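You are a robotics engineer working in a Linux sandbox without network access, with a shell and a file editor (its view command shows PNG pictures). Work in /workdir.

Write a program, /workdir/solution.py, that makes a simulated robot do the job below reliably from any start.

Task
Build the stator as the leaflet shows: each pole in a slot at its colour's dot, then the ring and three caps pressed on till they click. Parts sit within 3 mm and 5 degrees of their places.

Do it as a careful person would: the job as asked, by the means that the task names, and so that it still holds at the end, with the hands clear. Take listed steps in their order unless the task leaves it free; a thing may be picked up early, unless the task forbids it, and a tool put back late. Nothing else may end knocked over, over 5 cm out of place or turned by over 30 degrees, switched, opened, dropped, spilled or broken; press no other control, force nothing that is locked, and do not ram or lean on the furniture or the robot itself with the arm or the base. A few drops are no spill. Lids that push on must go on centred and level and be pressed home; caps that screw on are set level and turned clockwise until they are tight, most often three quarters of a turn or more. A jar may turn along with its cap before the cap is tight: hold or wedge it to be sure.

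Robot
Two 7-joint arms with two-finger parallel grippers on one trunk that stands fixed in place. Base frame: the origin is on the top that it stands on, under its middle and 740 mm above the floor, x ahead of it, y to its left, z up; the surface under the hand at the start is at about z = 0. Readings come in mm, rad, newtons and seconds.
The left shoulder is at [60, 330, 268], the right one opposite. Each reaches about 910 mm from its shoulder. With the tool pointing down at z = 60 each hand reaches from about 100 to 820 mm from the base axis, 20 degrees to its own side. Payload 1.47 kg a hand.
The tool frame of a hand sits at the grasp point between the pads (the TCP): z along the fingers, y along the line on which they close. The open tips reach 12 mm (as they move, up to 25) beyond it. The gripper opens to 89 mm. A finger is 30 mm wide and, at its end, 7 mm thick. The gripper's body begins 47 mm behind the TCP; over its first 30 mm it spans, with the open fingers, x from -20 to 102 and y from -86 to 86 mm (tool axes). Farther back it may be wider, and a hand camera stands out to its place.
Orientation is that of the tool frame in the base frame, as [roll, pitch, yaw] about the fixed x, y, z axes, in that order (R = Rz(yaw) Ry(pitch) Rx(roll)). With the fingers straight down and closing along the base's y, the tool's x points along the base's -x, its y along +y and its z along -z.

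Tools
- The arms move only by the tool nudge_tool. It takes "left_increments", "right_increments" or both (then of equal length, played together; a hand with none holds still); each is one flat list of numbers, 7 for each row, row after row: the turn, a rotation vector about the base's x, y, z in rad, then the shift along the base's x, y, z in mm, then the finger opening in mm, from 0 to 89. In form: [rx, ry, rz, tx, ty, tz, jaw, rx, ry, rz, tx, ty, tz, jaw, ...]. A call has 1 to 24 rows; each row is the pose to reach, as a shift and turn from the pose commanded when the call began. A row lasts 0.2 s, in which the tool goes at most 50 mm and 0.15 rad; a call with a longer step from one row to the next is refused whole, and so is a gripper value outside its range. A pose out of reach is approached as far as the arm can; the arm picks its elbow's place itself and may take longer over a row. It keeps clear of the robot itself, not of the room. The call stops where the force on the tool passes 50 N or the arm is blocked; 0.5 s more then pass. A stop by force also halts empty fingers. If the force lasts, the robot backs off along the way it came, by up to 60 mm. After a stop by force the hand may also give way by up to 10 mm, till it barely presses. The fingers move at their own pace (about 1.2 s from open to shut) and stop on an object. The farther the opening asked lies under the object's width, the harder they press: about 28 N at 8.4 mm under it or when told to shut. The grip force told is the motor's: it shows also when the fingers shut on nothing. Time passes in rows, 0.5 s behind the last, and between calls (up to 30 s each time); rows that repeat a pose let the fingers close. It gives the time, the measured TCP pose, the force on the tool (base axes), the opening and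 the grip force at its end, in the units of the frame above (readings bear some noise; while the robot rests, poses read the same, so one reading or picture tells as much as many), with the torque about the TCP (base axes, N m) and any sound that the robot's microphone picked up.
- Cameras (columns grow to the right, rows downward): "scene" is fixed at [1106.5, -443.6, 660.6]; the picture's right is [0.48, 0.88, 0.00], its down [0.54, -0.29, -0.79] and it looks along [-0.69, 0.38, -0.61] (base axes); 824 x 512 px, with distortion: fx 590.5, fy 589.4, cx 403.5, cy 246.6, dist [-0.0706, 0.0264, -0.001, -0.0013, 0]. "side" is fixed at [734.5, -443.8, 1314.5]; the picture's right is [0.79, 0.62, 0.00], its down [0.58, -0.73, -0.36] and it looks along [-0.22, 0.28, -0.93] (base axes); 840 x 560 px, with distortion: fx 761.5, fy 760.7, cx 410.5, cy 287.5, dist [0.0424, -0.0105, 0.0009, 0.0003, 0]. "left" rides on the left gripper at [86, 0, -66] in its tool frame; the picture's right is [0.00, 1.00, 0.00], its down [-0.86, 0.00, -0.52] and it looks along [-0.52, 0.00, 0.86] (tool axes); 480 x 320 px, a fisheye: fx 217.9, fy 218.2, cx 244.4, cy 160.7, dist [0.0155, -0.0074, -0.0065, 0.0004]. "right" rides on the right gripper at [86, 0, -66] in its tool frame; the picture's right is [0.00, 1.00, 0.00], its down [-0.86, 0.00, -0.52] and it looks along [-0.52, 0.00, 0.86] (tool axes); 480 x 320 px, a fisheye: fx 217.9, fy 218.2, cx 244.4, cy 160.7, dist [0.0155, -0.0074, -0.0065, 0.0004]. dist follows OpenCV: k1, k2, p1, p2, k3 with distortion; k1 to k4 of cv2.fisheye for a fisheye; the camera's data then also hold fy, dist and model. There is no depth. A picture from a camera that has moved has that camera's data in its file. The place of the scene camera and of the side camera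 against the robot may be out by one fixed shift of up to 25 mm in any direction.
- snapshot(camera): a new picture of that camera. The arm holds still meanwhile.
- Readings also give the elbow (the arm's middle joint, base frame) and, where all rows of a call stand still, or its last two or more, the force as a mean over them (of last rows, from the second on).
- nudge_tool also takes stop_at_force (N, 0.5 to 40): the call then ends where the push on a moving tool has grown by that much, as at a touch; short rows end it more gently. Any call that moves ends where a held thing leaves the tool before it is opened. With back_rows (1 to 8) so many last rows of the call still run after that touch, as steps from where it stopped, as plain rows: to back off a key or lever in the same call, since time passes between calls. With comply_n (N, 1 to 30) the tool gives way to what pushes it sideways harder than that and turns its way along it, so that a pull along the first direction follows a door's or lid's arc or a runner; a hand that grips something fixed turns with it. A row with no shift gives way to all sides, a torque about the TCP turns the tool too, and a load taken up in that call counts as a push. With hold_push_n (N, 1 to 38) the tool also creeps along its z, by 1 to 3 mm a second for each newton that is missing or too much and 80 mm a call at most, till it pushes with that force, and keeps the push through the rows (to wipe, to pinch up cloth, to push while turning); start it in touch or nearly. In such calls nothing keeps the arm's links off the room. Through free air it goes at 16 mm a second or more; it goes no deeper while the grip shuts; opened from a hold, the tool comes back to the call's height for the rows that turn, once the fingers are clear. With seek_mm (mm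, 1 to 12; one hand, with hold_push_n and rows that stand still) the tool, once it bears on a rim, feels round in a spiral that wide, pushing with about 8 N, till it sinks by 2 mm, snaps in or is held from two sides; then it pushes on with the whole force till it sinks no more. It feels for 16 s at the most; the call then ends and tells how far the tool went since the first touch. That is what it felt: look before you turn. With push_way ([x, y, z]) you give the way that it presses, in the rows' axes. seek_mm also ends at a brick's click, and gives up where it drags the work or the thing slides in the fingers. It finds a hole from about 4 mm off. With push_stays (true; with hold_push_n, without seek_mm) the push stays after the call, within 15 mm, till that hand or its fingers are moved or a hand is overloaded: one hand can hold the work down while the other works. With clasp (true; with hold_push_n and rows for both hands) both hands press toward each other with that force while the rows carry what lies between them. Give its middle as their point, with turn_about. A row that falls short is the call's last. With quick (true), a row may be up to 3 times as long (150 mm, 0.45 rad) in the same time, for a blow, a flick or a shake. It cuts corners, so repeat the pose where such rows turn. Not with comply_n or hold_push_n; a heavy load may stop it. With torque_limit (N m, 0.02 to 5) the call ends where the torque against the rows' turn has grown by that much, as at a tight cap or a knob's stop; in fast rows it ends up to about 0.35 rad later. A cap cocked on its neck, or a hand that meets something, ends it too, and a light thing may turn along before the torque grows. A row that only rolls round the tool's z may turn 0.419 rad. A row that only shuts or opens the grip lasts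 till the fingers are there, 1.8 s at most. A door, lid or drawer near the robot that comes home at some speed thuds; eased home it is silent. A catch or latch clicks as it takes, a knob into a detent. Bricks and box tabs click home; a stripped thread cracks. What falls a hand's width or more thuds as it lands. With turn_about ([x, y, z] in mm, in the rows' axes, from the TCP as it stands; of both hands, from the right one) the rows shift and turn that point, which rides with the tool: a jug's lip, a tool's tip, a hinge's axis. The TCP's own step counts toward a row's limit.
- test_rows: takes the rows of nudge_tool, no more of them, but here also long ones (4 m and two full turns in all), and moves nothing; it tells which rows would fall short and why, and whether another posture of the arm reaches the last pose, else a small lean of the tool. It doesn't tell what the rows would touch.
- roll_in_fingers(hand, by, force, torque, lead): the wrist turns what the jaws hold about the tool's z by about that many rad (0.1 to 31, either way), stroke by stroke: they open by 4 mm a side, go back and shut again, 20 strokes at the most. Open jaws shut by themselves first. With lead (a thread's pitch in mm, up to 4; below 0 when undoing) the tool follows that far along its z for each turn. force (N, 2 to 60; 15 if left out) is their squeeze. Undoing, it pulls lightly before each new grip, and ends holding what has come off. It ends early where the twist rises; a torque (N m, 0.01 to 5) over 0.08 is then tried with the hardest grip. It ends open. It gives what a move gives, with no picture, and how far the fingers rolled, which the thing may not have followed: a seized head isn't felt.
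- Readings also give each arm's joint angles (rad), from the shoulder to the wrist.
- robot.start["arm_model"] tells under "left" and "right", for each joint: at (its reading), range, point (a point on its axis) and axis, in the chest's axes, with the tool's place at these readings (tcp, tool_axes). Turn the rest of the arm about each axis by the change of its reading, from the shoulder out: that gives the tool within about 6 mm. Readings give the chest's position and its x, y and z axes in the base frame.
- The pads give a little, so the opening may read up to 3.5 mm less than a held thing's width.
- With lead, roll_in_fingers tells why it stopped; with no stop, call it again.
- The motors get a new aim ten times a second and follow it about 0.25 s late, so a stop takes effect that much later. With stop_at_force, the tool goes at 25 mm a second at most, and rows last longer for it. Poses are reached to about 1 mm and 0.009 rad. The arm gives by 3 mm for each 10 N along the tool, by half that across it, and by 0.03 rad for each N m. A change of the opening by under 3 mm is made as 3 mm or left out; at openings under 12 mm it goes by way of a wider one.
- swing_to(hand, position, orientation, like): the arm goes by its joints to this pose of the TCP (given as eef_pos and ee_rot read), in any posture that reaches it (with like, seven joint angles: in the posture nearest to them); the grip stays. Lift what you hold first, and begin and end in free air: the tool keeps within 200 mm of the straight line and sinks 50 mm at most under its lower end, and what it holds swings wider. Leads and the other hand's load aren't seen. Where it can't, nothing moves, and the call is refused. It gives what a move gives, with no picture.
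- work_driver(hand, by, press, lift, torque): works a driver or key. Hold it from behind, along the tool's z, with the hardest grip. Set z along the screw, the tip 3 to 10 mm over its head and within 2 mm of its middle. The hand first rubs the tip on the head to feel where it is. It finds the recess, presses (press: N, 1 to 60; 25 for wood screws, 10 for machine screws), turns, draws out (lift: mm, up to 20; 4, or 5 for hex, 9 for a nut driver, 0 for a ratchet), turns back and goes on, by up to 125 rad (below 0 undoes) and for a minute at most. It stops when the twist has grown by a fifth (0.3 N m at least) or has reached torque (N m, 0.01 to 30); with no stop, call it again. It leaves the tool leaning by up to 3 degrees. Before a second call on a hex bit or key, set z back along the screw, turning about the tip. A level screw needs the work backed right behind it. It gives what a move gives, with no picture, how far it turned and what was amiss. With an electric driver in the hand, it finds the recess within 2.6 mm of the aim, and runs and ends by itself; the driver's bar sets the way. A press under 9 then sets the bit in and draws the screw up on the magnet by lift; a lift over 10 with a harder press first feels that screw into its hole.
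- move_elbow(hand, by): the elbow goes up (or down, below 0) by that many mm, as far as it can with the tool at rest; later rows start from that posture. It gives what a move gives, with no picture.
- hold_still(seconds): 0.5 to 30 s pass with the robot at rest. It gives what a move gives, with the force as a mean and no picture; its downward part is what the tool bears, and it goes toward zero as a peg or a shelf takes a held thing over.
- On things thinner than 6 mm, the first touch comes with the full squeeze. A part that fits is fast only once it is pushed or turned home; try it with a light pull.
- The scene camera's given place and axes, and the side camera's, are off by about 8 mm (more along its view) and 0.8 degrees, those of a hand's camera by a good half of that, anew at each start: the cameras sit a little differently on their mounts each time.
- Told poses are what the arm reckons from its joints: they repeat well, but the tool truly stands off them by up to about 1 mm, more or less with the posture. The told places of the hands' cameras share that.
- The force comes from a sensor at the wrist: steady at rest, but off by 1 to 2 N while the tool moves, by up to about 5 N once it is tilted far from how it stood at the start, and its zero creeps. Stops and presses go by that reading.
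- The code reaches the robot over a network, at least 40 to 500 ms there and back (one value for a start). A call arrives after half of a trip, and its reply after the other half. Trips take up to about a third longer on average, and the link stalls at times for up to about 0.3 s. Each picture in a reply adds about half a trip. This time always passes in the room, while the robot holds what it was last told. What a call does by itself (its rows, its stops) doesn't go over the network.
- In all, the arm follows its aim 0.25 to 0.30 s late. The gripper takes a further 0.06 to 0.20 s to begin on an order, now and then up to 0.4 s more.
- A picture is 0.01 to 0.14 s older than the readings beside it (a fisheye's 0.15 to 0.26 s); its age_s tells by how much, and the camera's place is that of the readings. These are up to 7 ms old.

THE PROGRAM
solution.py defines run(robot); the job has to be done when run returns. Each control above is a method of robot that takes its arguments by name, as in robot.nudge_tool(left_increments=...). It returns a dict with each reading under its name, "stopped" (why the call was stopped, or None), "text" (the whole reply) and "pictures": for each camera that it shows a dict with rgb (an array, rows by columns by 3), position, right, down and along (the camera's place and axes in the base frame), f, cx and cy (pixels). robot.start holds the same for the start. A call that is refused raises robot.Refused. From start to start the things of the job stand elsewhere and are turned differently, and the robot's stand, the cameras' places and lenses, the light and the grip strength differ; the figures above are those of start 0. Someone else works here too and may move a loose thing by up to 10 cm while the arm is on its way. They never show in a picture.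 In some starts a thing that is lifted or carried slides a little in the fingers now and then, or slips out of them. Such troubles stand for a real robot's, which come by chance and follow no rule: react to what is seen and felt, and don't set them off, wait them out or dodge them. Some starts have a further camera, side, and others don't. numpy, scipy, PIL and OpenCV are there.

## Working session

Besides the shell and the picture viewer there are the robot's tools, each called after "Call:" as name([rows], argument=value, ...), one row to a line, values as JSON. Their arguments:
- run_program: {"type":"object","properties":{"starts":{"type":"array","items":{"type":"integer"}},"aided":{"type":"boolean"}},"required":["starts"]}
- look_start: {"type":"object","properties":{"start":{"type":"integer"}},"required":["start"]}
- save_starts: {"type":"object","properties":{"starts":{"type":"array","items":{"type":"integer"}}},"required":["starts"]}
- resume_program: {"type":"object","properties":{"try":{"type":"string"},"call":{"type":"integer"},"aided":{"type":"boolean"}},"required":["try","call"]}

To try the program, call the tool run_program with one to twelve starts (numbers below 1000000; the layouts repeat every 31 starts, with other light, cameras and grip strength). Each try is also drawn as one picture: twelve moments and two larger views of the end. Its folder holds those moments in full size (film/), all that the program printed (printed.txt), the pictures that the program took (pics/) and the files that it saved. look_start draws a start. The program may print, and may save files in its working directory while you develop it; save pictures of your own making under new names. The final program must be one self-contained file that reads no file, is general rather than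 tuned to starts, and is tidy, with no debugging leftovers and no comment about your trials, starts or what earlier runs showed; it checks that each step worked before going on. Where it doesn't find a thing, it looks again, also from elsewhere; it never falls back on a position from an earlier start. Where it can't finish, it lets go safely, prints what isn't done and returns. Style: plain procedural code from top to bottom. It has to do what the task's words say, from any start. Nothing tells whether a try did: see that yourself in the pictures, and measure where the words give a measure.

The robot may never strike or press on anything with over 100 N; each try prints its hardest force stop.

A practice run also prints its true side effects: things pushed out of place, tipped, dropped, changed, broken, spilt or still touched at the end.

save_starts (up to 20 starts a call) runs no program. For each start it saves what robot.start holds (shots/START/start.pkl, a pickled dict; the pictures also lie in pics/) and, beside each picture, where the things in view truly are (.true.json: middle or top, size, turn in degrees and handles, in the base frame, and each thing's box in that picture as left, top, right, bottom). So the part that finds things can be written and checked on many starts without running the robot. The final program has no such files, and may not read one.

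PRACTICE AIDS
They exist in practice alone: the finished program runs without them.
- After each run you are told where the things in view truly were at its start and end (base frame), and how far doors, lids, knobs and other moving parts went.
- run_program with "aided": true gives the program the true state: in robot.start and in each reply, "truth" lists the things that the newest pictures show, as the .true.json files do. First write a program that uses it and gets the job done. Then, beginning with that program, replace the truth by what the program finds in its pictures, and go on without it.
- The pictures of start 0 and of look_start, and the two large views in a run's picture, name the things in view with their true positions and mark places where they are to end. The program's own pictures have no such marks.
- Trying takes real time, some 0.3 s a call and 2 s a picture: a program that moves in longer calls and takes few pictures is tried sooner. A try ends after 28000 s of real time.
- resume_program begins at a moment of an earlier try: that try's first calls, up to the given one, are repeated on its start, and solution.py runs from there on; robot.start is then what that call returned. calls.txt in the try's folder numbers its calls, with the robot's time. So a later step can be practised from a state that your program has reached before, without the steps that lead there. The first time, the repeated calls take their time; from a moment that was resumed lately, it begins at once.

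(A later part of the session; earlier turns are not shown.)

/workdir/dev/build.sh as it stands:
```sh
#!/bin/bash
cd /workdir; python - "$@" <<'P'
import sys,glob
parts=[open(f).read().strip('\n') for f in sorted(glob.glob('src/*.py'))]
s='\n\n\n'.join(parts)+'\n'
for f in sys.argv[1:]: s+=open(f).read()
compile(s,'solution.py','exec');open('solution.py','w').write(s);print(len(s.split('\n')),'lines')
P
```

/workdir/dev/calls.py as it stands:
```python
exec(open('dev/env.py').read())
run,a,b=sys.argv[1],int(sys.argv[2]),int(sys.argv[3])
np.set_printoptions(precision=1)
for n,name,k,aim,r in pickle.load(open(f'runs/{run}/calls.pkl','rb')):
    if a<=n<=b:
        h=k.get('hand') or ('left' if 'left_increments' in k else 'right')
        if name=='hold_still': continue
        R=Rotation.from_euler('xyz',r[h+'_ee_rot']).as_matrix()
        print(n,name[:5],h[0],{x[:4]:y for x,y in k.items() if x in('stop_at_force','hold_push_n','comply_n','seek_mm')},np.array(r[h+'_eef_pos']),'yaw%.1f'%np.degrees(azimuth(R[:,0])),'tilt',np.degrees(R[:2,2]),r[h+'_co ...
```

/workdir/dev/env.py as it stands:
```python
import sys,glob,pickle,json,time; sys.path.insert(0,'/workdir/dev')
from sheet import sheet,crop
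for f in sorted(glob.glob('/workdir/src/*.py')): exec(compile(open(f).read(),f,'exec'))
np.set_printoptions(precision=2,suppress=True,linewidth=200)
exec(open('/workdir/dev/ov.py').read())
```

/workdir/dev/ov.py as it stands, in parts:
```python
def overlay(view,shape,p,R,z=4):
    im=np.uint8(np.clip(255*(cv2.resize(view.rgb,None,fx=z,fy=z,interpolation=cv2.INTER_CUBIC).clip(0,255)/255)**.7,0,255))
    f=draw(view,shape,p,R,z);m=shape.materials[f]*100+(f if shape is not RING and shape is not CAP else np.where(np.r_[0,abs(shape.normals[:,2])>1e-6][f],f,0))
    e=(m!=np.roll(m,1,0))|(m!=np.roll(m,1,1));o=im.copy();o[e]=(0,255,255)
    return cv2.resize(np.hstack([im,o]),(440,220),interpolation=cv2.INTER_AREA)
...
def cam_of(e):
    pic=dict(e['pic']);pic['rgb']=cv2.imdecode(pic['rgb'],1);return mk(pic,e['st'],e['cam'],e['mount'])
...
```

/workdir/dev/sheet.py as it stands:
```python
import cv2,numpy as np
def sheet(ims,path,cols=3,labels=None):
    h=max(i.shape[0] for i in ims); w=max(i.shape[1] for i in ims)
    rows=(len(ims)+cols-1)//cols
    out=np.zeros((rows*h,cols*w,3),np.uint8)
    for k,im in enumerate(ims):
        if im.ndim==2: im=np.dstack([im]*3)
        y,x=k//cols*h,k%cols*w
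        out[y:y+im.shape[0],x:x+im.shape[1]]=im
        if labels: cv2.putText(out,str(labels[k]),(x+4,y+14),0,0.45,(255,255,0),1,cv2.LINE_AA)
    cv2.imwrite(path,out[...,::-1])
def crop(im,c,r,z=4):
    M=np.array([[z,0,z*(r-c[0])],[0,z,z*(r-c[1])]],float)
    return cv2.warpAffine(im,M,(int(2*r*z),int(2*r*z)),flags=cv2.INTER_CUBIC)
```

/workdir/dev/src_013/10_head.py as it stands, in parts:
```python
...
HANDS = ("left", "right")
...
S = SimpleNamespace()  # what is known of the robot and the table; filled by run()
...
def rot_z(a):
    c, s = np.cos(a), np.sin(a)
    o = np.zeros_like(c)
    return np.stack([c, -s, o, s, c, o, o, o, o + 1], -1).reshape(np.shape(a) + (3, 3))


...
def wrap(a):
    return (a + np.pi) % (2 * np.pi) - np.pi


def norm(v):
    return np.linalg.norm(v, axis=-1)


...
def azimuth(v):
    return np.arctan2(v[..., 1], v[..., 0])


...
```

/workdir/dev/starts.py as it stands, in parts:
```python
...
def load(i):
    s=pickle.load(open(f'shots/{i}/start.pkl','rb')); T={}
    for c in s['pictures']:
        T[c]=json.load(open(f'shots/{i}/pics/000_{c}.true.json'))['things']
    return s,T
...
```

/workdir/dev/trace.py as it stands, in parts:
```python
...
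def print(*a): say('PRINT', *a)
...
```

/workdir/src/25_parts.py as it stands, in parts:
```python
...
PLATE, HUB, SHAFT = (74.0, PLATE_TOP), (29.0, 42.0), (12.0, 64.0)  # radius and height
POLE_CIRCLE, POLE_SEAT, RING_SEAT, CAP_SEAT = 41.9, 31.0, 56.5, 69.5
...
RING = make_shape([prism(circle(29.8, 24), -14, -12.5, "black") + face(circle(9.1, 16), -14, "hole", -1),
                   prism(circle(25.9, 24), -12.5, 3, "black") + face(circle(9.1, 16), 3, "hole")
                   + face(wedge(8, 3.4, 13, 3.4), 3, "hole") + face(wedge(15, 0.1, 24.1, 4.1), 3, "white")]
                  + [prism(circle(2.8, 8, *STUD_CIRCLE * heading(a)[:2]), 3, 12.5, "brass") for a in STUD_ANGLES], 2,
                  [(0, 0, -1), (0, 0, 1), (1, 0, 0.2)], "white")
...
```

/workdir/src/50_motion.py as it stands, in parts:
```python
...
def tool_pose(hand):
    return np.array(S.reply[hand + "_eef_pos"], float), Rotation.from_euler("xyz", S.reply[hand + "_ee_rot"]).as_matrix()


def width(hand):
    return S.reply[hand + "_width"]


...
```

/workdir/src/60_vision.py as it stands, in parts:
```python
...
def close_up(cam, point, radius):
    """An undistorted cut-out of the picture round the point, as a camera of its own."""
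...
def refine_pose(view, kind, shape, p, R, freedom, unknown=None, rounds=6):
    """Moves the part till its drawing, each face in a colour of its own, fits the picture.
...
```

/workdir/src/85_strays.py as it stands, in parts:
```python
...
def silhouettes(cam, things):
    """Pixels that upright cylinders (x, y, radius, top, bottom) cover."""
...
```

```bash
cd /workdir; python dev/calls.py 018_start13 605 630; echo; python dev/calls.py 018_start24 428 448; echo; python dev/calls.py 018_start18 503 530;  python dev/calls.py 018_start29 718 740
```

```text
605 nudge r {} [225.6  78.5  76.4] yaw56.0 tilt [0.1 0. ] [-0.3, -0.1, -0.4] 0.0 80.3   
607 nudge r {} [224.4  79.   50.8] yaw56.0 tilt [0.1 0. ] [-0.3, 0.1, -0.1] 0.0 80.3   
608 nudge r {'stop': 5} [224.5  79.3  31.4] yaw56.0 tilt [0.1 0. ] [-0.5, 0.4, -0.7] 0.0 80.3   
609 nudge r {} [224.5  79.4  31.5] yaw56.0 tilt [0.  0.1] [-0.4, 0.2, -0.3] -0.01 51.9   
610 nudge r {} [225.1  78.2 159.8] yaw56.0 tilt [0.  0.1] [-0.2, 0.5, -0.7] 0.0 51.9   
611 swing r {} [459.3 -37.5 160.5] yaw84.5 tilt [ 0.2 -0.2] [0.0, 0.1, -1.0] -0.01 51.9   
614 nudge r {'stop': 8} [460.  -37.6 105.7] yaw84.5 tilt [ 0.2 -0.2] [-0.4, -0.1, -1.0] -0.01 51.9   
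616 nudge r {'stop': 8} [459.3 -37.9 100.2] yaw84.5 tilt [ 0.2 -0.2] [-0.7, 0.3, -0.9] 0.0 51.9   
617 nudge r {'stop': 4} [459.4 -37.3  76.4] yaw84.5 tilt [ 0.2 -0.1] [-0.4, -0.2, 0.2] 0.01 51.7 ight hand): the force on   
618 nudge r {'hold': 28, 'comp': 2} [459.5 -36.8  72.7] yaw84.1 tilt [-0.   0.1] [-2.5, -0.8, 27.4] -0.14 51.7   
619 nudge r {'hold': 2, 'comp': 2} [458.2 -38.   73.1] yaw84.6 tilt [-0.6  0.5] [2.3, 0.5, 1.6] 0.0 51.7   
620 nudge r {} [457.  -37.9  72.2] yaw85.1 tilt [-1.   0.2] [-0.2, 0.1, -0.7] 0.0 70.4   
621 nudge r {} [457.4 -38.1  75.5] yaw85.1 tilt [-0.9  0.2] [-0.4, 0.4, -0.3] -0.01 70.4   
622 nudge r {} [458.2 -38.   76.4] yaw85.1 tilt [-0.7  0.5] [2.9, 0.6, 0.6] 0.0 51.7   
623 nudge r {'hold': 34, 'comp': 2} [458.7 -37.2  72.6] yaw84.7 tilt [0.  0.1] [-1.7, 0.0, 34.2] -0.01 51.7  snap 
624 nudge r {'hold': 2, 'comp': 2} [456.9 -38.4  72.7] yaw84.7 tilt [-0.1 -0.2] [-0.1, 0.9, 3.2] -0.07 51.7   
625 nudge r {} [456.5 -40.1  71.3] yaw84.7 tilt [-0.1 -0.2] [-0.3, -0.1, -0.3] 0.0 70.4   
626 nudge r {} [456.2 -39.7 159. ] yaw84.8 tilt [-0.3 -0.3] [-0.6, -0.1, -0.5] -0.01 70.4   
627 swing r {} [521.6 -21.1 146.9] yaw120.8 tilt [ 1.6 -8.6] [-0.2, 0.2, -0.7] 0.0 70.4   
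628 swing r {} [596.4 -25.9 138.1] yaw150.5 tilt [ 0.3 -8.4] [0.0, -0.3, -0.2] -0.01 70.4   
629 swing r {} [ 693.4 -104.1  160.4] yaw170.1 tilt [ 0.1 -0.1] [-0.4, -0.3, -0.1] 0.01 70.4   

428 swing l {} [325.4 236.5 159.9] yaw122.7 tilt [0. 0.] [0.4, -0.1, -1.3] -0.02 52.0   
431 nudge l {'stop': 8} [326.1 237.6 105.5] yaw122.7 tilt [0. 0.] [0.5, -0.1, -1.4] -0.01 52.0   
433 nudge l {'stop': 8} [327.3 236.5  99.7] yaw123.2 tilt [-0. -0.] [0.6, -0.1, -1.5] -0.02 52.0   
434 nudge l {'stop': 4} [327.7 236.7  94. ] yaw123.2 tilt [-0. -0.] [0.7, -0.1, -1.4] -0.03 52.0 ft hand): the force on th  
435 nudge l {'hold': 10, 'seek': 2} [325.9 236.9  75.4] yaw123.3 tilt [ 0.3 -0.8] [0.2, -0.2, 0.0] -0.01 52.0 eft hand): it sank and be  
436 nudge l {'hold': 28, 'comp': 2} [326.5 236.3  72.6] yaw123.2 tilt [ 0.5 -0.7] [0.3, 0.0, 25.5] 0.0 52.0   
437 nudge l {'hold': 2, 'comp': 2} [324.7 237.3  72.8] yaw123.1 tilt [ 0.8 -1.1] [1.9, -2.3, 1.7] -0.03 52.0   
438 nudge l {} [324.  237.7  71.3] yaw123.1 tilt [ 0.7 -1. ] [0.6, 0.1, -1.2] -0.02 69.7   
439 nudge l {} [323.9 238.   75.8] yaw123.1 tilt [ 0.7 -1. ] [0.6, 0.1, -1.1] -0.02 69.7   
440 nudge l {} [324.1 238.1  75.9] yaw123.1 tilt [ 0.7 -1. ] [0.6, 0.1, -0.8] -0.02 52.0   
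441 nudge l {'hold': 34, 'comp': 2} [325.3 236.8  72.5] yaw122.9 tilt [-0.   0.1] [0.7, 0.2, 32.7] 0.0 52.0  snap 
442 nudge l {'hold': 2, 'comp': 2} [321.9 238.   72.6] yaw122.9 tilt [-0.2  0.3] [3.0, 0.3, 1.6] -0.02 52.0  pop 
443 nudge l {} [319.6 238.7  70.4] yaw122.9 tilt [-0.2  0.3] [0.6, -0.1, -1.1] -0.02 69.7  snap 
444 nudge l {} [319.8 239.4 157.7] yaw122.9 tilt [-0.4  0.5] [0.6, 0.1, -1.3] -0.02 69.7   
445 nudge l {} [320.1 238.9 160.2] yaw122.9 tilt [-0.4  0.5] [0.6, 0.0, -1.0] -0.03 69.7   
446 swing r {} [ 440.3 -330.7  339.4] yaw-0.1 tilt [0.1 0.4] [-0.3, -0.3, -0.3] 0.01 0.0   
447 swing l {} [368.7 123.1 171.8] yaw89.3 tilt [0.8 3.9] [0.5, 0.1, -1.0] -0.02 69.7   
448 swing l {} [366.1 -33.4 160.6] yaw56.1 tilt [0.1 0. ] [0.7, 0.0, -1.0] -0.03 69.7   

503 swing r {} [ 373.4 -170.9  159.8] yaw140.2 tilt [ 0.1 -0.1] [0.6, 0.0, -0.5] -0.04 52.0   
506 nudge r {'stop': 8} [ 373.7 -171.7  105.6] yaw140.2 tilt [ 0.2 -0.1] [0.2, -0.2, -0.6] -0.03 52.0   
508 nudge r {'stop': 8} [ 374.1 -171.3  100. ] yaw140.2 tilt [ 0.2 -0.1] [0.3, -0.1, -0.6] -0.02 52.0   
509 nudge r {'stop': 4} [ 374.2 -171.5   92.4] yaw140.2 tilt [ 0.1 -0.1] [0.4, -0.1, -0.4] -0.01 52.0 ght hand): the force on t  
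510 nudge r {'hold': 10, 'seek': 2} [ 373.8 -173.6   75.5] yaw140.1 tilt [0. 0.] [0.3, -1.7, 10.0] -0.02 52.0   
511 nudge r {'hold': 2, 'comp': 2} [ 373.8 -173.9   75.6] yaw139.1 tilt [-0.3 -0. ] [0.4, 0.3, 3.1] -0.02 52.0   
512 nudge r {'hold': 28, 'comp': 2} [ 374.6 -173.5   72.8] yaw139.1 tilt [0.1 0.1] [-1.1, -0.9, 28.1] -0.03 52.0   
513 nudge r {'hold': 2, 'comp': 2} [ 373.5 -174.3   73. ] yaw139.2 tilt [-0.3 -0.2] [1.2, 0.1, 0.9] -0.03 52.0   
514 nudge r {} [ 373.2 -174.4   72.9] yaw139.2 tilt [-0.3 -0.2] [0.5, -0.1, 0.1] -0.03 69.6   
515 nudge r {} [ 373.  -174.4   76.6] yaw139.2 tilt [-0.3 -0.2] [0.6, -0.1, 0.0] -0.03 69.6   
516 nudge r {} [ 373.2 -174.2   76.8] yaw139.2 tilt [-0.3 -0.2] [0.4, 0.0, 0.1] -0.03 52.0   
517 nudge r {'hold': 34, 'comp': 2} [ 374.1 -174.1   72.7] yaw139.2 tilt [-0.   0.1] [0.4, -0.9, 32.1] -0.01 52.0   
518 nudge r {'hold': 2, 'comp': 2} [ 371.1 -175.6   73. ] yaw139.1 tilt [-0.4 -0.1] [1.8, 2.3, 1.7] -0.03 52.0   
519 nudge r {} [ 370.1 -176.6   71.8] yaw139.1 tilt [-0.8 -0.1] [0.3, 0.0, 0.2] -0.03 69.6   
520 nudge r {} [ 370.4 -176.7   75.1] yaw139.1 tilt [-0.8 -0.1] [0.4, 0.0, 0.1] -0.03 69.6   
521 nudge r {} [ 371.3 -175.8   75.7] yaw139.0 tilt [-0.7  0. ] [3.2, 0.0, 0.1] -0.04 52.0   
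522 nudge r {'hold': 38, 'comp': 2} [ 372.2 -175.2   72.7] yaw139.4 tilt [0.1 0.1] [-0.6, -0.9, 38.0] -0.04 52.0   
523 nudge r {'hold': 2, 'comp': 2} [ 368.4 -177.6   72.9] yaw139.4 tilt [-0.6 -0.1] [1.9, 2.1, 1.7] -0.02 52.0   
524 nudge r {} [ 367.5 -178.2   71.1] yaw139.4 tilt [-0.6 -0.1] [0.3, -0.1, -0.2] -0.03 69.6   
525 nudge r {} [ 367.3 -178.3   75.5] yaw139.4 tilt [-0.6 -0.1] [0.3, 0.0, -0.3] -0.04 69.6   
526 nudge r {} [ 368.5 -177.6   76.1] yaw139.5 tilt [-0.5 -0.2] [2.5, 1.9, 1.2] -0.02 52.0   
527 nudge r {} [ 367.5 -177.8  158.6] yaw139.4 tilt [-0.7 -0.4] [0.4, 0.0, -0.6] -0.03 52.0   
528 swing r {} [ 460.  -360.9  160.1] yaw130.9 tilt [-0.2  0.1] [0.5, -0.2, -0.3] -0.03 52.0   
529 nudge r {'stop': 8} [ 460.  -359.8   45.5] yaw130.9 tilt [-0.2  0.1] [0.4, 0.2, -0.4] -0.02 52.0   
530 nudge r {'stop': 2.5} [ 460.6 -360.1   32. ] yaw130.9 tilt [-0.3 -0. ] [0.1, 0.2, 0.4] -0.04 52.0 ight hand): the force on   
718 nudge l {} [421.4 493.3 159.9] yaw44.6 tilt [0.  0.1] [-0.6, 0.8, -0.3] 0.02 80.4   
719 swing l {} [427.1 493.6 160.2] yaw27.7 tilt [-0.   0.1] [-0.5, 0.3, -0.3] 0.01 80.4   
722 nudge l {} [427.1 493.2  76.5] yaw26.8 tilt [0.1 0.1] [-0.4, 1.0, 0.0] 0.02 80.4   
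724 nudge l {} [427.4 493.5  50.6] yaw26.8 tilt [0.1 0.1] [-0.3, 0.6, 0.0] 0.02 80.4   
725 nudge l {'stop': 5} [426.6 493.5  31.5] yaw26.8 tilt [0.1 0.1] [-0.6, 0.6, -0.2] 0.01 80.4   
726 nudge l {} [426.7 493.5  31.8] yaw26.8 tilt [0.1 0.1] [-0.5, 0.5, 0.0] 0.01 52.0   
727 nudge l {} [426.8 493.3 160. ] yaw26.8 tilt [0.1 0.1] [-0.6, 0.8, -0.3] 0.01 52.0   
728 swing l {} [364.2 258.  193.8] yaw59.2 tilt [ 0.1 -7.4] [-0.4, 1.0, -0.7] 0.03 52.0   
729 swing l {} [236.7 178.  159.9] yaw98.9 tilt [ 0.  -0.2] [-0.2, 0.8, -0.6] 0.02 51.6   
732 nudge l {'stop': 8} [236.1 178.2 106.4] yaw98.9 tilt [ 0.1 -0.2] [-0.5, 0.8, -0.6] 0.02 51.6   
734 nudge l {'stop': 8} [235.8 178.2 100.2] yaw98.9 tilt [ 0.1 -0.2] [-0.5, 0.7, -0.7] 0.02 51.6   
735 nudge l {'stop': 4} [236.3 177.5  76.3] yaw98.9 tilt [ 0.1 -0.2] [-0.6, 0.8, 0.0] 0.01 51.6 eft hand): the force on t  
736 nudge l {'hold': 28, 'comp': 2} [236.8 176.6  72.5] yaw98.5 tilt [0. 0.] [-1.0, 2.3, 27.6] 0.05 51.6   
737 nudge l {'hold': 2, 'comp': 2} [234.8 178.   72.7] yaw98.2 tilt [ 0.1 -0.5] [-0.4, -0.1, 0.2] -0.02 51.1   
738 nudge l {} [234.9 177.9  71.6] yaw98.2 tilt [-0.  -0.5] [-0.5, 0.6, -0.1] 0.01 70.4  snap 
739 nudge l {} [234.2 178.3 159.2] yaw98.2 tilt [ 0.1 -0.5] [-0.6, 0.7, -0.1] 0.01 70.4   
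740 swing r {} [ 440.4 -330.7  340. ] yaw-0.1 tilt [ 0.2 -0.1] [0.3, -0.7, 0.1] -0.01 0.0   
```

```bash
cd /workdir; cat dev/exp9.py; ls runs/018_start18; sed -n 505,512p runs/018_start18/calls.txt | cut -c1-200; grep -n "cap\|hold_push" runs/018_start1[58]/trace.txt | grep hold_push | tail -22 | cut -c1-200; cat dev/ov.py
```

```text
def run(robot):
    h='right'
    def show(tag,r):
        extra = [l for l in r['text'].split('\n') if l and not l.startswith(('left_', 'right_', 'chest', 'clock', 'right joints', 'left joints', 'stopped', 'stops so'))]
        print(tag, r[h+'_eef_pos'], r[h+'_ee_rot'], r[h+'_contact_force'], r[h+'_torque'], r[h+'_width'], (r['stopped'] or '')[:60], extra)
    def nud(rows,**k):
        try:
            r=robot.nudge_tool(**{h+'_increments':np.ravel(rows).tolist()},**k);show(str(k),r);return r
        except robot.Refused as e: print('refused',k,e)
    show('start',robot.start)
    nud([[0,0,0,0,0,0,0]]*12,hold_push_n=28,comply_n=2)
    nud([[0,0,0,0,0,0,0]]*10,hold_push_n=2,comply_n=1)
    nud([[0,0,0,0,0,0,0]]*3)
    nud([[0,0,0,0,0,0,70]]*3)
    nud([[0,0,0,0,0,20,70]]*3)
    nud([[0,0,0,0,0,0,42]]*3)
    nud([[0,0,0,0,0,-2*k,42] for k in range(1,13)],stop_at_force=4)
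    nud([[0,0,0,0,0,0,42]]*12,hold_push_n=28,comply_n=2)
    nud([[0,0,0,0,0,0,42]]*10,hold_push_n=2,comply_n=1)
    nud([[0,0,0,0,0,20,42]]*3)
    robot.snapshot(camera='right')
calls.pkl
calls.txt
film
film.png
log.pkl
pics
printed.txt
solution.py
trace.txt
505 893.0 s nudge_tool
506 911.2 s nudge_tool
507 914.2 s nudge_tool
508 917.2 s nudge_tool
509 920.2 s nudge_tool
510 921.6 s nudge_tool
511 922.8 s nudge_tool
512 924.9 s nudge_tool
runs/018_start18/trace.txt:21: 134    . nudge {'hold_push_n': 8, 'seek_mm': 2} [ 339.8 -145.3   68.5] [-3.0, -0.5, 7.2] 23.6 223.8  ['the left : [0.9, 0.0, 0.0]']
runs/018_start18/trace.txt:40: 200    . nudge {'hold_push_n': 8, 'seek_mm': 2} [ 395.7 -133.8   74.8] [-3.8, -0.3, 7.4] 23.6 349.1  ['the right : [0.1, 0.2, 0.0]']
runs/018_start18/trace.txt:50: 230    . nudge {'hold_push_n': 8, 'seek_mm': 2} [ 395.6 -209.2   75.1] [0.1, 0.6, -1.2] 23.6 396.4  it sank and bears again, ['the right : [-1.0, -1.0, -16.5]']
runs/018_start18/trace.txt:109: 432    . nudge {'hold_push_n': 8, 'seek_mm': 2} [ 364.9 -129.7   75.1] [0.7, 1.2, 0.4] 23.6 768.6  it sank and bears again, ['the right : [-1.5, -0.1, -15.6]']
runs/018_start18/trace.txt:119: 464    . nudge {'hold_push_n': 8, 'seek_mm': 2} [ 340.7 -198.8   75.1] [0.6, 0.5, 0.7] 23.6 821.7  it sank and bears again, ['the right : [-0.8, 0.1, -15.3]']
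runs/018_start18/trace.txt:134: 510    . nudge {'hold_push_n': 10, 'seek_mm': 2} [ 373.8 -173.6   75.5] [0.3, -1.7, 10.0] 52.0 911.2  ['the right : [-0.6, -1.7, -0.3]']
runs/018_start18/trace.txt:135: 512    . nudge {'hold_push_n': 28} [ 374.6 -173.5   72.8] [-1.1, -0.9, 28.1] 52.0 917.2  []
runs/018_start18/trace.txt:136: 517    . nudge {'hold_push_n': 34} [ 374.1 -174.1   72.7] [0.4, -0.9, 32.1] 52.0 927.9  []
runs/018_start18/trace.txt:137: 522    . nudge {'hold_push_n': 38} [ 372.2 -175.2   72.7] [-0.6, -0.9, 38.0] 52.0 938.0  []
runs/018_start18/trace.txt:147: 553    . nudge {'hold_push_n': 10, 'seek_mm': 2} [ 367.2 -176.5   74.8] [-0.1, 0.0, 1.7] 52.0 1023.8  it sank and bears again, ['the right : [-1.0, -0.7, -17.7]']
runs/018_start18/trace.txt:148: 554    . nudge {'hold_push_n': 28} [ 367.9 -175.9   72.5] [-0.4, -0.9, 27.5] 52.0 1026.8  []
runs/018_start18/trace.txt:149: 559    . nudge {'hold_push_n': 34} [ 366.1 -176.3   72.5] [-1.4, -0.6, 33.7] 52.0 1036.9  []
runs/018_start18/trace.txt:150: 564    . nudge {'hold_push_n': 38} [ 363.4 -177.5   72.9] [-0.6, 0.4, 38.6] 52.0 1047.0  []
runs/018_start18/trace.txt:160: 595    . nudge {'hold_push_n': 10, 'seek_mm': 2} [ 359.9 -179.5   76. ] [0.4, 0.5, 0.7] 52.0 1131.8  it sank and bears again, ['the right : [-0.5, -0.6, -16.9]']
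runs/018_start18/trace.txt:161: 596    . nudge {'hold_push_n': 28} [ 361.  -178.7   72.7] [0.0, 0.1, 25.3] 52.0 1134.8  []
runs/018_start18/trace.txt:162: 601    . nudge {'hold_push_n': 34} [ 359.7 -179.5   72.6] [-0.1, 0.6, 32.7] 52.0 1145.5  ['heard: snap']
runs/018_start18/trace.txt:163: 602    . nudge {'hold_push_n': 2} [ 356.1 -181.1   72.8] [4.1, 0.1, 0.4] 52.0 1148.5  ['heard: pop']
runs/018_start18/trace.txt:173: 628    . nudge {'hold_push_n': 18} [ 359.2 -161.6   91.5] [0.2, 0.1, 17.9] 12.8 1185.1  ['heard: snap']
runs/018_start18/trace.txt:183: 660    . nudge {'hold_push_n': 8, 'seek_mm': 2} [ 369.8 -194.4   91.5] [1.0, 0.0, 0.7] 12.8 1235.4  it sank and bears again, ['the right : [-0.8, -1.0, -8.3]', 'heard: 
runs/018_start18/trace.txt:184: 661    . nudge {'hold_push_n': 18} [ 370.1 -194.5   91. ] [-1.0, 0.7, 17.8] 12.8 1238.4  []
runs/018_start18/trace.txt:194: 693    . nudge {'hold_push_n': 8, 'seek_mm': 2} [ 338.3 -186.9   91.5] [0.7, 0.4, 0.7] 12.8 1286.5  it sank and bears again, ['the right : [-0.4, 0.5, -1.0]', 'heard: s
runs/018_start18/trace.txt:195: 694    . nudge {'hold_push_n': 18} [ 338.3 -186.9   91. ] [-0.3, -0.1, 18.0] 12.8 1289.5  []
def overlay(view,shape,p,R,z=4):
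    im=np.uint8(np.clip(255*(cv2.resize(view.rgb,None,fx=z,fy=z,interpolation=cv2.INTER_CUBIC).clip(0,255)/255)**.7,0,255))
    f=draw(view,shape,p,R,z);m=shape.materials[f]*100+(f if shape is not RING and shape is not CAP else np.where(np.r_[0,abs(shape.normals[:,2])>1e-6][f],f,0))
    e=(m!=np.roll(m,1,0))|(m!=np.roll(m,1,1));o=im.copy();o[e]=(0,255,255)
    return cv2.resize(np.hstack([im,o]),(440,220),interpolation=cv2.INTER_AREA)
KIND={'red ':'red','yell':'yellow','blue':'blue','conn':'ring','mask':'cap'}
def mk(pic,st=None,h=None,cal=None):
    cam=camera_of(pic)
    cam.valid = lens_mask(cam)
    if h in HANDS:
        if cal is not None: cam=remounted(cam,cal[h])
        S.reply=st;cam.valid&=~finger_mask(cam,*tool_pose(h),width(h))
    return cam
def start_of(i):
    s=pickle.load(open(f'/workdir/shots/{i}/start.pkl','rb'));T={}
    for c in s['pictures']:
        for t in json.load(open(f'/workdir/shots/{i}/pics/000_{c}.true.json'))['things']: T[t['name'],tuple(t['centre'])]=t
    return s,[t for t in T.values() if ' bin' not in t['name']]
def cam_of(e):
    pic=dict(e['pic']);pic['rgb']=cv2.imdecode(pic['rgb'],1);return mk(pic,e['st'],e['cam'],e['mount'])
def say(*a): print(*a)
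def setup(run):
    L=pickle.load(open(f'/workdir/runs/{run}/log.pkl','rb'))
    S.held=dict.fromkeys(HANDS);S.jaw=dict.fromkeys(HANDS,89.);S.random=np.random.default_rng(0);S.calibrated=list(HANDS);S.loose=[];S.failed={h:[] for h in HANDS};S.dot_colours=np.zeros((9,3));S.yaw=0.;S.key=0;S.fitted=[];S.clicks=0
    cams=[cam_of(e) for e in L[:8]];S.centre=carrier_candidates(cams)[0];map_room(cams,S.centre)
    return L
```

```bash
cd /workdir; cat > dev/exp10.py <<'E'

def run(robot):
    h='right'
    def show(tag,r):
        print(tag, r[h+'_eef_pos'], np.round(np.degrees(r[h+'_ee_rot']),1), r[h+'_contact_force'], r[h+'_torque'], r[h+'_width'], (r['stopped'] or '')[:60], r.get('heard'))
    def nud(rows,**k):
        try:
            r=robot.nudge_tool(**{h+'_increments':np.ravel(rows).tolist()},**k);show(str(k),r);return r
        except robot.Refused as e: print('refused',k,e)
    def tr():
        r=robot.snapshot(camera=h);print([(t['name'][:4],t['centre'],t['yaw'],t['tilt']) for t in r['truth'] if 'ring' in t['name'] or 'carrier' in t['name']])
    show('start',robot.start)
    nud([[0,0,0,0,0,0,70]]*3)
    nud([[0,0,0,0,0,20,70],[0,0,0,0,0,40,70],[0,0,0,0,0,40,70]]);tr()
    nud([[0,0,0,0,0,-20,44]]*3)
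    nud([[0,0,0,0,0,-2*k,44] for k in range(1,11)],stop_at_force=4)
    for f in (12,16,20,24,28):
        nud([[0,0,0,0,0,0,44]]*12,hold_push_n=f)
    nud([[0,0,0,0,0,0,44]]*3)
    nud([[0,0,0,0,0,0,44]]*12,hold_push_n=2)
    nud([[0,0,0,0,0,20,44]]*3)
    nud([[0,0,0,0,0,20,70]]*3);tr()
    # can the clicked ring be turned?
    nud([[0,0,0,0,0,-20,70],[0,0,0,0,0,-38,70],[0,0,0,0,0,-38,70]])
    nud([[0,0,0,0,0,0,0]]*2)
    for k in range(5):
        nud([[0,0,np.radians(2),0,0,0,0]]*3);tr()
    nud([[0,0,0,0,0,0,70]]*2)
    nud([[0,0,0,0,0,20,70],[0,0,0,0,0,40,70],[0,0,0,0,0,40,70]]);tr()
E
dev/build.sh dev/exp10.py
```

```text
1639 lines
```

Call:
resume_program(try="018_start18", call=507, aided=true)

```text
start 18: the program ran to its end; ended at 950 s after 30 calls; force stops 0; side effects: none; picture: runs/019_start18/film.png
truly, at the start (base frame, mm): stator carrier middle [372.0, -172.0, 32.0], turned -130.0 degrees; red stator pole middle [214.0, -309.0, 19.0], turned 10.0 degrees; yellow stator pole middle [572.0, -234.0, 19.0], turned -99.0 degrees; blue stator pole middle [204.0, -186.0, 19.0], turned 39.0 degrees; red stator pole middle [521.0, -288.0, 19.0], turned -151.0 degrees; yellow stator pole middle [385.0, 20.0, 19.0], turned -94.0 degrees; blue stator pole middle [369.0, -359.0, 19.0], turned -31.0 degrees; red stator pole middle [226.0, -18.0, 19.0], turned -71.0 degrees; yellow stator pole middle [201.0, -103.0, 19.0], turned 47.0 degrees; blue stator pole middle [632.0, -266.0, 19.0], turned 24.0 degrees; connection ring middle [421.0, 91.0, 14.0], turned -133.0 degrees; masking cap middle [608.0, -360.0, 9.0], turned 88.0 degrees; masking cap middle [720.0, -442.0, 9.0], turned 26.0 degrees; masking cap middle [703.0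, -376.0, 9.0], turned 104.0 degrees; stator leaflet middle [669.0, -44.0, 133.0], turned -42.0 degrees
truly, at the end (base frame, mm): stator carrier middle [372.0, -172.0, 32.0], turned -129.0 degrees; red stator pole middle [340.0, -145.0, 31.0], turned 141.0 degrees; yellow stator pole middle [394.0, -207.0, 31.0], turned -59.0 degrees; blue stator pole middle [411.0, -185.0, 31.0], turned -19.0 degrees; red stator pole middle [366.0, -213.0, 31.0], turned -99.0 degrees; yellow stator pole middle [331.0, -172.0, 31.0], turned -179.0 degrees; blue stator pole middle [365.0, -131.0, 31.0], turned 101.0 degrees; red stator pole middle [411.0, -157.0, 31.0], turned 21.0 degrees; yellow stator pole middle [393.0, -135.0, 31.0], turned 61.0 degrees; blue stator pole middle [341.0, -199.0, 31.0], turned -139.0 degrees; connection ring middle [372.0, -172.0, 57.0], turned -130.0 degrees; masking cap middle [608.0, -360.0, 9.0], turned 88.0 degrees; masking cap middle [720.0, -442.0, 9.0], turned 26.0 degrees; masking cap middle [703.0, -376.0, 9.0], turned 104.0 degrees; stator leaflet middle [669.0, -44.0, 133.0], turned -42.0 degrees
 -0.02] 44.8  None
{'hold_push_n': 16} [372.8, -171.9, 85.1] [179.7   0.2 139.3] [-3.4, -1.9, 17.3] [-0.14, 0.21, -0.02] 45.6  None
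{'hold_push_n': 20} [373.0, -171.9, 84.3] [-1.799e+02 -1.000e-01  1.393e+02] [-6.7, -2.2, 20.6] [-0.14, 0.31, -0.05] 45.6  snap
{'hold_push_n': 24} [373.1, -171.8, 84.2] [-179.9    0.   139.3] [-6.1, -3.2, 23.1] [-0.22, 0.34, -0.05] 46.0  None
{'hold_push_n': 28} [373.5, -171.5, 84.1] [-179.7    0.   139.3] [-7.5, -3.8, 27.6] [-0.33, 0.49, -0.04] 46.4  None
{} [373.5, -171.5, 84.1] [-179.7    0.   139.3] [-7.6, -3.9, 27.9] [-0.31, 0.47, -0.05] 46.4  None
{'hold_push_n': 2} [371.5, -172.8, 85.0] [-179.9   -0.2  139.3] [-0.1, -0.4, 0.8] [-0.01, 0.04, -0.03] 43.2 stopped in row 4 (right hand): the held thing left the tool; None
{} [372.2, -172.9, 105.0] [-179.9   -0.2  139.3] [0.3, -0.2, 0.0] [0.01, 0.05, -0.04] 43.2  None
{} [372.3, -172.2, 124.9] [-180.    -0.2  139.3] [0.4, 0.0, 0.0] [-0.02, 0.05, -0.04] 70.0  None
[('stat', [373.0, -171.0, 32.0], -130.0, 0), ('conn', [373.0, -171.0, 57.0], -131.0, 0)]
{} [372.5, -172.3, 87.3] [-179.9   -0.2  139.3] [0.3, -0.2, 0.1] [0.02, 0.03, -0.04] 70.0  None
{} [372.9, -171.6, 87.7] [ 1.798e+02 -1.000e-01  1.393e+02] [1.8, 2.2, 1.3] [0.01, 0.08, -0.05] 38.0  None
{} [373.2, -171.8, 87.6] [ 1.795e+02 -1.000e-01  1.406e+02] [2.3, 3.1, 0.9] [0.02, 0.07, -0.39] 38.0  None
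[('stat', [373.0, -171.0, 32.0], -130.0, 0), ('conn', [373.0, -171.0, 57.0], -131.0, 0)]
{} [374.0, -172.1, 87.8] [ 1.795e+02 -1.000e-01  1.426e+02] [4.4, 3.3, -0.1] [0.03, 0.0, -0.39] 37.6  None
[('stat', [373.0, -171.0, 32.0], -130.0, 0), ('conn', [373.0, -171.0, 57.0], -131.0, 0)]
{} [374.7, -171.9, 87.8] [1.795e+02 1.000e-01 1.447e+02] [4.6, 3.5, 0.3] [-0.04, 0.09, -0.33] 37.6  None
[('stat', [373.0, -171.0, 32.0], -130.0, 0), ('conn', [373.0, -172.0, 57.0], -131.0, 0)]
{} [374.5, -171.8, 87.8] [179.3   0.  146.6] [5.4, 3.7, -0.2] [0.04, -0.08, -0.33] 37.6  None
[('stat', [372.0, -172.0, 32.0], -129.0, 0), ('conn', [372.0, -172.0, 57.0], -130.0, 0)]
{} [375.2, -171.7, 87.9] [1.796e+02 1.000e-01 1.486e+02] [5.9, 3.3, 0.1] [0.05, -0.08, -0.32] 37.2  None
[('stat', [372.0, -172.0, 32.0], -129.0, 0), ('conn', [372.0, -172.0, 57.0], -130.0, 0)]
{} [375.2, -171.6, 87.9] [1.796e+02 1.000e-01 1.486e+02] [0.4, 0.0, 0.0] [0.0, 0.06, -0.03] 70.0  None
{} [372.1, -173.1, 126.8] [179.7   0.  149.3] [0.3, -0.1, -0.2] [0.0, 0.05, -0.04] 70.0  None
[('stat', [372.0, -172.0, 32.0], -129.0, 0), ('conn', [372.0, -172.0, 57.0], -130.0, 0)]
```

```bash
cd /workdir; cat > dev/t30.py <<'E'
exec(open('dev/env.py').read())
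import sys
FREE=np.array([(1.5,0,0,0,0,0),(0,1.5,0,0,0,0),(0,0,1.5,0,0,0),(0,0,0,0,0,0.2)])
ims=[]
for run in sys.argv[1:]:
    L=pickle.load(open(f'runs/{run}/log.pkl','rb'));print('==',run);k=0
    for e in L:
        h=e['cam']
        if not e['truth'] or h not in HANDS: continue
        ring=[t for t in e['truth'] if 'ring' in t['name']];car=[t for t in e['truth'] if 'carrier' in t['name']]
        if not ring or not car: continue
        r=ring[0];c=car[0];S.reply=e['st'];p,R=tool_pose(h)
        if norm(np.array(r['centre'][:2])-c['centre'][:2])>15 or norm(p[:2]-c['centre'][:2])>30: continue
        k+=1
        if k>5: break
        cam=cam_of(e);pr=np.array(r['centre'],float);angle=np.radians(c['yaw']-90)
        cam.valid&=~silhouettes(cam,[(*c['centre'][:2],SHAFT[0]+1,SHAFT[1],RING_SEAT)])
        view=close_up(cam,pr,RING.radius+5)
        fits=[refine_pose(view,'ring',RING,pr,rot_z(angle+t),FREE) for t in (-0.12,0,0.12)]
        print(e['n'],h,p.round(0),'w',width(h),'truth',r['yaw']-c['yaw'],[(round(np.degrees(wrap(azimuth(f.R[:,0])-angle)),1),round(f.misfit,3)) for f in fits],(fits[1].p-pr))
        if k in(2,4): ims.append(overlay(view,RING,fits[1].p,fits[1].R))
cv2.imwrite('view/a.png',np.vstack([np.hstack(ims[i:i+2]) for i in range(0,len(ims)-1,2)])[...,::-1])
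E
python dev/t30.py 018_start29 018_start13 018_start24 018_start18
```

```text
== 018_start29
731 left [237. 178. 160.] w 51.6 truth 6.0 [(np.float64(-4.7), np.float64(0.165)), (np.float64(4.2), np.float64(0.135)), (np.float64(4.6), np.float64(0.135))] [-0.52  0.45 -0.07]
733 left [236. 178. 106.] w 51.6 truth 6.0 [(np.float64(-5.1), np.float64(0.148)), (np.float64(4.4), np.float64(0.118)), (np.float64(4.8), np.float64(0.119))] [-0.45  0.3  -0.9 ]
758 right [218. 176. 160.] w 12.8 truth 7.0 [(np.float64(2.3), np.float64(0.147)), (np.float64(5.8), np.float64(0.116)), (np.float64(6.1), np.float64(0.108))] [1.79 0.81 3.53]
760 right [218. 176. 111.] w 12.8 truth 7.0 [(np.float64(-1.6), np.float64(0.197)), (np.float64(5.8), np.float64(0.128)), (np.float64(6.5), np.float64(0.122))] [1.34 0.9  1.81]
790 right [248. 164. 160.] w 12.8 truth 7.0 [(np.float64(-3.8), np.float64(0.465)), (np.float64(5.3), np.float64(0.413)), (np.float64(5.9), np.float64(0.409))] [-0.73  1.09  3.19]
== 018_start13
613 right [458. -38. 160.] w 51.9 truth 1.0 [(np.float64(-2.0), np.float64(0.229)), (np.float64(0.6), np.float64(0.219)), (np.float64(2.0), np.float64(0.222))] [ 0.5  -0.1  -0.31]
615 right [460. -38. 106.] w 51.9 truth 1.0 [(np.float64(-0.9), np.float64(0.203)), (np.float64(0.7), np.float64(0.197)), (np.float64(2.1), np.float64(0.201))] [-0.08 -0.18  0.19]
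665 right [443. -47. 160.] w 12.8 truth 6.0 [(np.float64(2.9), np.float64(0.176)), (np.float64(5.5), np.float64(0.139)), (np.float64(5.6), np.float64(0.123))] [1.05 0.72 3.17]
667 right [440. -47. 111.] w 12.8 truth 6.0 [(np.float64(-5.3), np.float64(0.185)), (np.float64(5.7), np.float64(0.125)), (np.float64(5.7), np.float64(0.123))] [1.13 0.74 2.54]
726 right [473. -51. 160.] w 12.8 truth 6.0 [(np.float64(-2.8), np.float64(0.22)), (np.float64(6.0), np.float64(0.155)), (np.float64(6.4), np.float64(0.162))] [-0.36  0.23 -0.15]
== 018_start24
430 left [326. 237. 160.] w 52.0 truth 1.0 [(np.float64(-0.8), np.float64(0.163)), (np.float64(-0.3), np.float64(0.162)), (np.float64(0.7), np.float64(0.164))] [ 1.4  -0.38  0.21]
432 left [326. 238. 106.] w 52.0 truth 2.0 [(np.float64(-2.6), np.float64(0.179)), (np.float64(-1.5), np.float64(0.171)), (np.float64(2.1), np.float64(0.172))] [ 1.06 -0.06  1.21]
464 left [345. 227. 160.] w 12.9 truth 4.0 [(np.float64(2.7), np.float64(0.154)), (np.float64(3.4), np.float64(0.152)), (np.float64(4.7), np.float64(0.151))] [ 0.41 -0.07  0.93]
466 left [340. 230. 110.] w 12.9 truth 4.0 [(np.float64(-3.0), np.float64(0.113)), (np.float64(-2.2), np.float64(0.112)), (np.float64(4.4), np.float64(0.118))] [0.18 0.15 0.34]
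495 left [307. 228. 160.] w 12.9 truth 4.0 [(np.float64(-5.2), np.float64(0.486)), (np.float64(2.8), np.float64(0.427)), (np.float64(3.9), np.float64(0.428))] [0.48 0.78 1.93]
== 018_start18
505 right [ 374. -171.  160.] w 52.0 truth 0.0 [(np.float64(-0.7), np.float64(0.161)), (np.float64(-0.3), np.float64(0.161)), (np.float64(0.4), np.float64(0.161))] [ 0.61 -0.68  0.32]
507 right [ 374. -172.  106.] w 52.0 truth 0.0 [(np.float64(-0.4), np.float64(0.128)), (np.float64(0.0), np.float64(0.128)), (np.float64(0.6), np.float64(0.129))] [ 0.68 -0.61 -0.  ]
548 right [ 374. -171.  160.] w 52.0 truth -1.0 [(np.float64(0.1), np.float64(0.13)), (np.float64(0.3), np.float64(0.13)), (np.float64(0.7), np.float64(0.132))] [ 0.72 -0.77 -1.08]
550 right [ 368. -176.  105.] w 52.0 truth -1.0 [(np.float64(-0.2), np.float64(0.107)), (np.float64(0.1), np.float64(0.105)), (np.float64(0.4), np.float64(0.103))] [ 0.82 -1.14 -0.53]
590 right [ 369. -177.  160.] w 52.0 truth 0.0 [(np.float64(0.1), np.float64(0.134)), (np.float64(1.1), np.float64(0.134)), (np.float64(1.6), np.float64(0.135))] [ 0.19 -0.32 -0.66]
```

View /workdir/view/a.png

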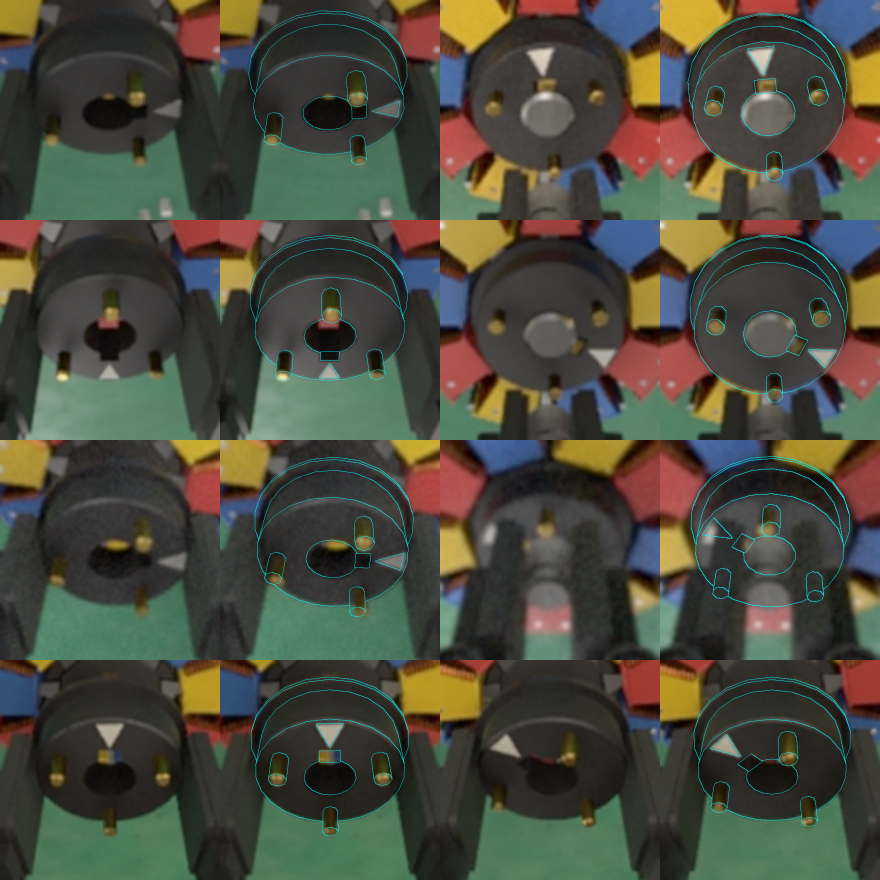

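```bash
cd /workdir; cat > dev/t30.py <<'E'
exec(open('dev/env.py').read())
import sys
FREE=np.array([(1.5,0,0,0,0,0),(0,1.5,0,0,0,0),(0,0,1.5,0,0,0),(0,0,0,0,0,1.0)])
from multiprocessing import Pool
def job(run):
    L=pickle.load(open(f'runs/{run}/log.pkl','rb'));k=0;out=[]
    for e in L:
        h=e['cam']
        if not e['truth'] or h not in HANDS: continue
        ring=[t for t in e['truth'] if 'ring' in t['name']];car=[t for t in e['truth'] if 'carrier' in t['name']]
        if not ring or not car: continue
        r=ring[0];c=car[0];S.reply=e['st'];p,R=tool_pose(h)
        if norm(np.array(r['centre'][:2])-c['centre'][:2])>15 or norm(p[:2]-c['centre'][:2])>30 or width(h)<45: continue
        k+=1
        if k>4: break
        cam=cam_of(e);pr=np.array(r['centre'],float);angle=np.radians(c['yaw']-90)
        cam.valid&=~silhouettes(cam,[(*c['centre'][:2],SHAFT[0]+1,SHAFT[1],RING_SEAT)])
        view=close_up(cam,pr,RING.radius+5);t0=time.process_time()
        fits=[refine_pose(view,'ring',RING,pr,rot_z(angle+t),FREE,rounds=4) for t in (-0.12,-0.06,0,0.06,0.12)]
        f=min(fits,key=lambda f:f.misfit);a=[f]
        for _ in range(2): f=refine_pose(view,'ring',RING,f.p,f.R,FREE);a.append(f)
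        out.append(f"{run} {e['n']} {p[2]:.0f} truth {r['yaw']-c['yaw']} "+str([round(float(np.degrees(wrap(azimuth(f.R[:,0])-angle))),1) for f in fits+a])+f' {time.process_time()-t0:.1f}s')
    return out
with Pool(4) as P:
    for o in P.map(job,sys.argv[1:]): print('\n'.join(o))
E
nproc; python dev/t30.py 018_start{29,13,24,18,1,15,20,22,26} 013_start{0,2,7,11}
```

```text
2
018_start29 731 160 truth 6.0 [-5.8, 0.4, 3.8, 4.3, 4.9, 4.3, 4.4, 4.4] 3.0s
018_start29 733 106 truth 6.0 [-6.0, 0.6, 4.1, 4.6, 5.0, 4.1, 4.5, 4.6] 3.1s
018_start13 613 160 truth 1.0 [-3.8, -0.6, 0.7, 1.2, 3.1, 1.2, 0.6, 0.3] 2.7s
018_start13 615 106 truth 1.0 [-2.4, -0.1, 0.6, 1.7, 3.0, 0.6, 0.8, 0.8] 2.6s
018_start24 430 160 truth 1.0 [-1.4, -1.0, -0.5, 0.7, 1.6, 0.7, -0.1, -0.3] 2.4s
018_start24 432 106 truth 2.0 [-3.5, -3.0, -2.0, 0.9, 4.3, -2.0, 0.1, 0.3] 2.4s
018_start18 505 160 truth 0.0 [-1.4, -0.5, -0.2, 0.6, 0.9, -0.2, -0.0, -0.1] 2.2s
018_start18 507 106 truth 0.0 [-1.2, -0.2, 0.0, 0.4, 1.3, 0.0, 0.0, 0.1] 2.3s
018_start18 548 160 truth -1.0 [-0.6, 0.2, 0.3, 0.7, 1.9, 0.2, 0.5, 0.5] 2.4s
018_start18 550 105 truth -1.0 [-1.2, -0.4, 0.1, 0.7, 1.0, 0.1, 0.3, 0.5] 2.3s
018_start1 393 160 truth -1.0 [-2.1, -1.2, -0.7, -0.1, 1.1, -1.2, -0.8, -0.9] 2.3s
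018_start1 395 106 truth 0.0 [-2.1, -0.9, -0.0, 1.0, 4.0, -0.0, -0.1, -0.0] 2.3s
018_start1 436 160 truth 1.0 [-2.3, -0.0, 0.5, 1.3, 1.8, 0.5, 0.4, 0.6] 2.3s
018_start1 438 106 truth 0.0 [-1.2, -0.0, 0.5, 1.0, 2.8, -0.0, 0.5, 0.6] 2.5s
018_start15 410 160 truth 1.0 [-0.4, 0.1, 0.4, 0.9, 1.6, 0.4, 0.4, 0.4] 2.7s
018_start15 412 105 truth 1.0 [0.0, 0.5, 0.7, 0.7, 1.4, 0.5, 0.6, 0.6] 2.7s
018_start20 510 161 truth -1.0 [-1.5, -0.2, 0.4, 0.6, 2.0, 0.6, 0.4, 0.4] 2.3s
018_start20 512 106 truth -1.0 [-1.3, -0.3, 0.3, 0.5, 1.3, 0.5, 0.2, 0.2] 2.4s
018_start22 600 160 truth 0.0 [-2.9, -1.3, -0.2, 0.1, 1.9, -0.2, -0.6, -0.8] 2.7s
018_start22 602 106 truth 0.0 [-1.9, -0.9, -0.2, 0.4, 1.6, -0.2, -0.3, -0.3] 2.7s
018_start26 432 160 truth 0.0 [-3.2, -2.2, -1.6, -1.2, 1.9, -2.2, -1.7, -1.8] 2.2s
018_start26 434 106 truth 0.0 [-2.0, -1.7, -1.0, -0.7, 1.1, -1.7, -1.4, -1.3] 2.5s
013_start0 386 160 truth 0.0 [-1.5, -0.9, -0.6, -0.0, 0.8, -0.6, -0.6, -0.6] 2.4s
013_start0 388 106 truth 1.0 [-0.6, -0.3, 0.0, 0.6, 1.0, -0.6, -0.1, -0.0] 2.5s
013_start2 596 160 truth 0.0 [-4.6, -2.0, -1.1, 0.1, 3.7, -1.1, -1.4, -1.2] 2.8s
013_start2 598 106 truth 0.0 [-4.8, -2.3, -1.0, 0.4, 3.2, -1.0, -1.2, -1.4] 2.8s
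013_start7 399 160 truth 0.0 [-3.7, -1.4, 0.2, 1.0, 3.2, 0.2, 0.2, 0.2] 2.3s
013_start7 401 106 truth 0.0 [-4.1, -1.2, -0.0, 1.0, 2.8, -0.0, -0.0, -0.0] 2.2s
013_start11 398 160 truth 0.0 [-1.3, -0.7, -0.1, 0.5, 3.0, -0.1, 0.4, 0.4] 3.1s
013_start11 400 105 truth 0.0 [-2.2, -0.7, 0.5, 1.0, 3.3, 0.5, 0.7, 0.8] 2.9s
```

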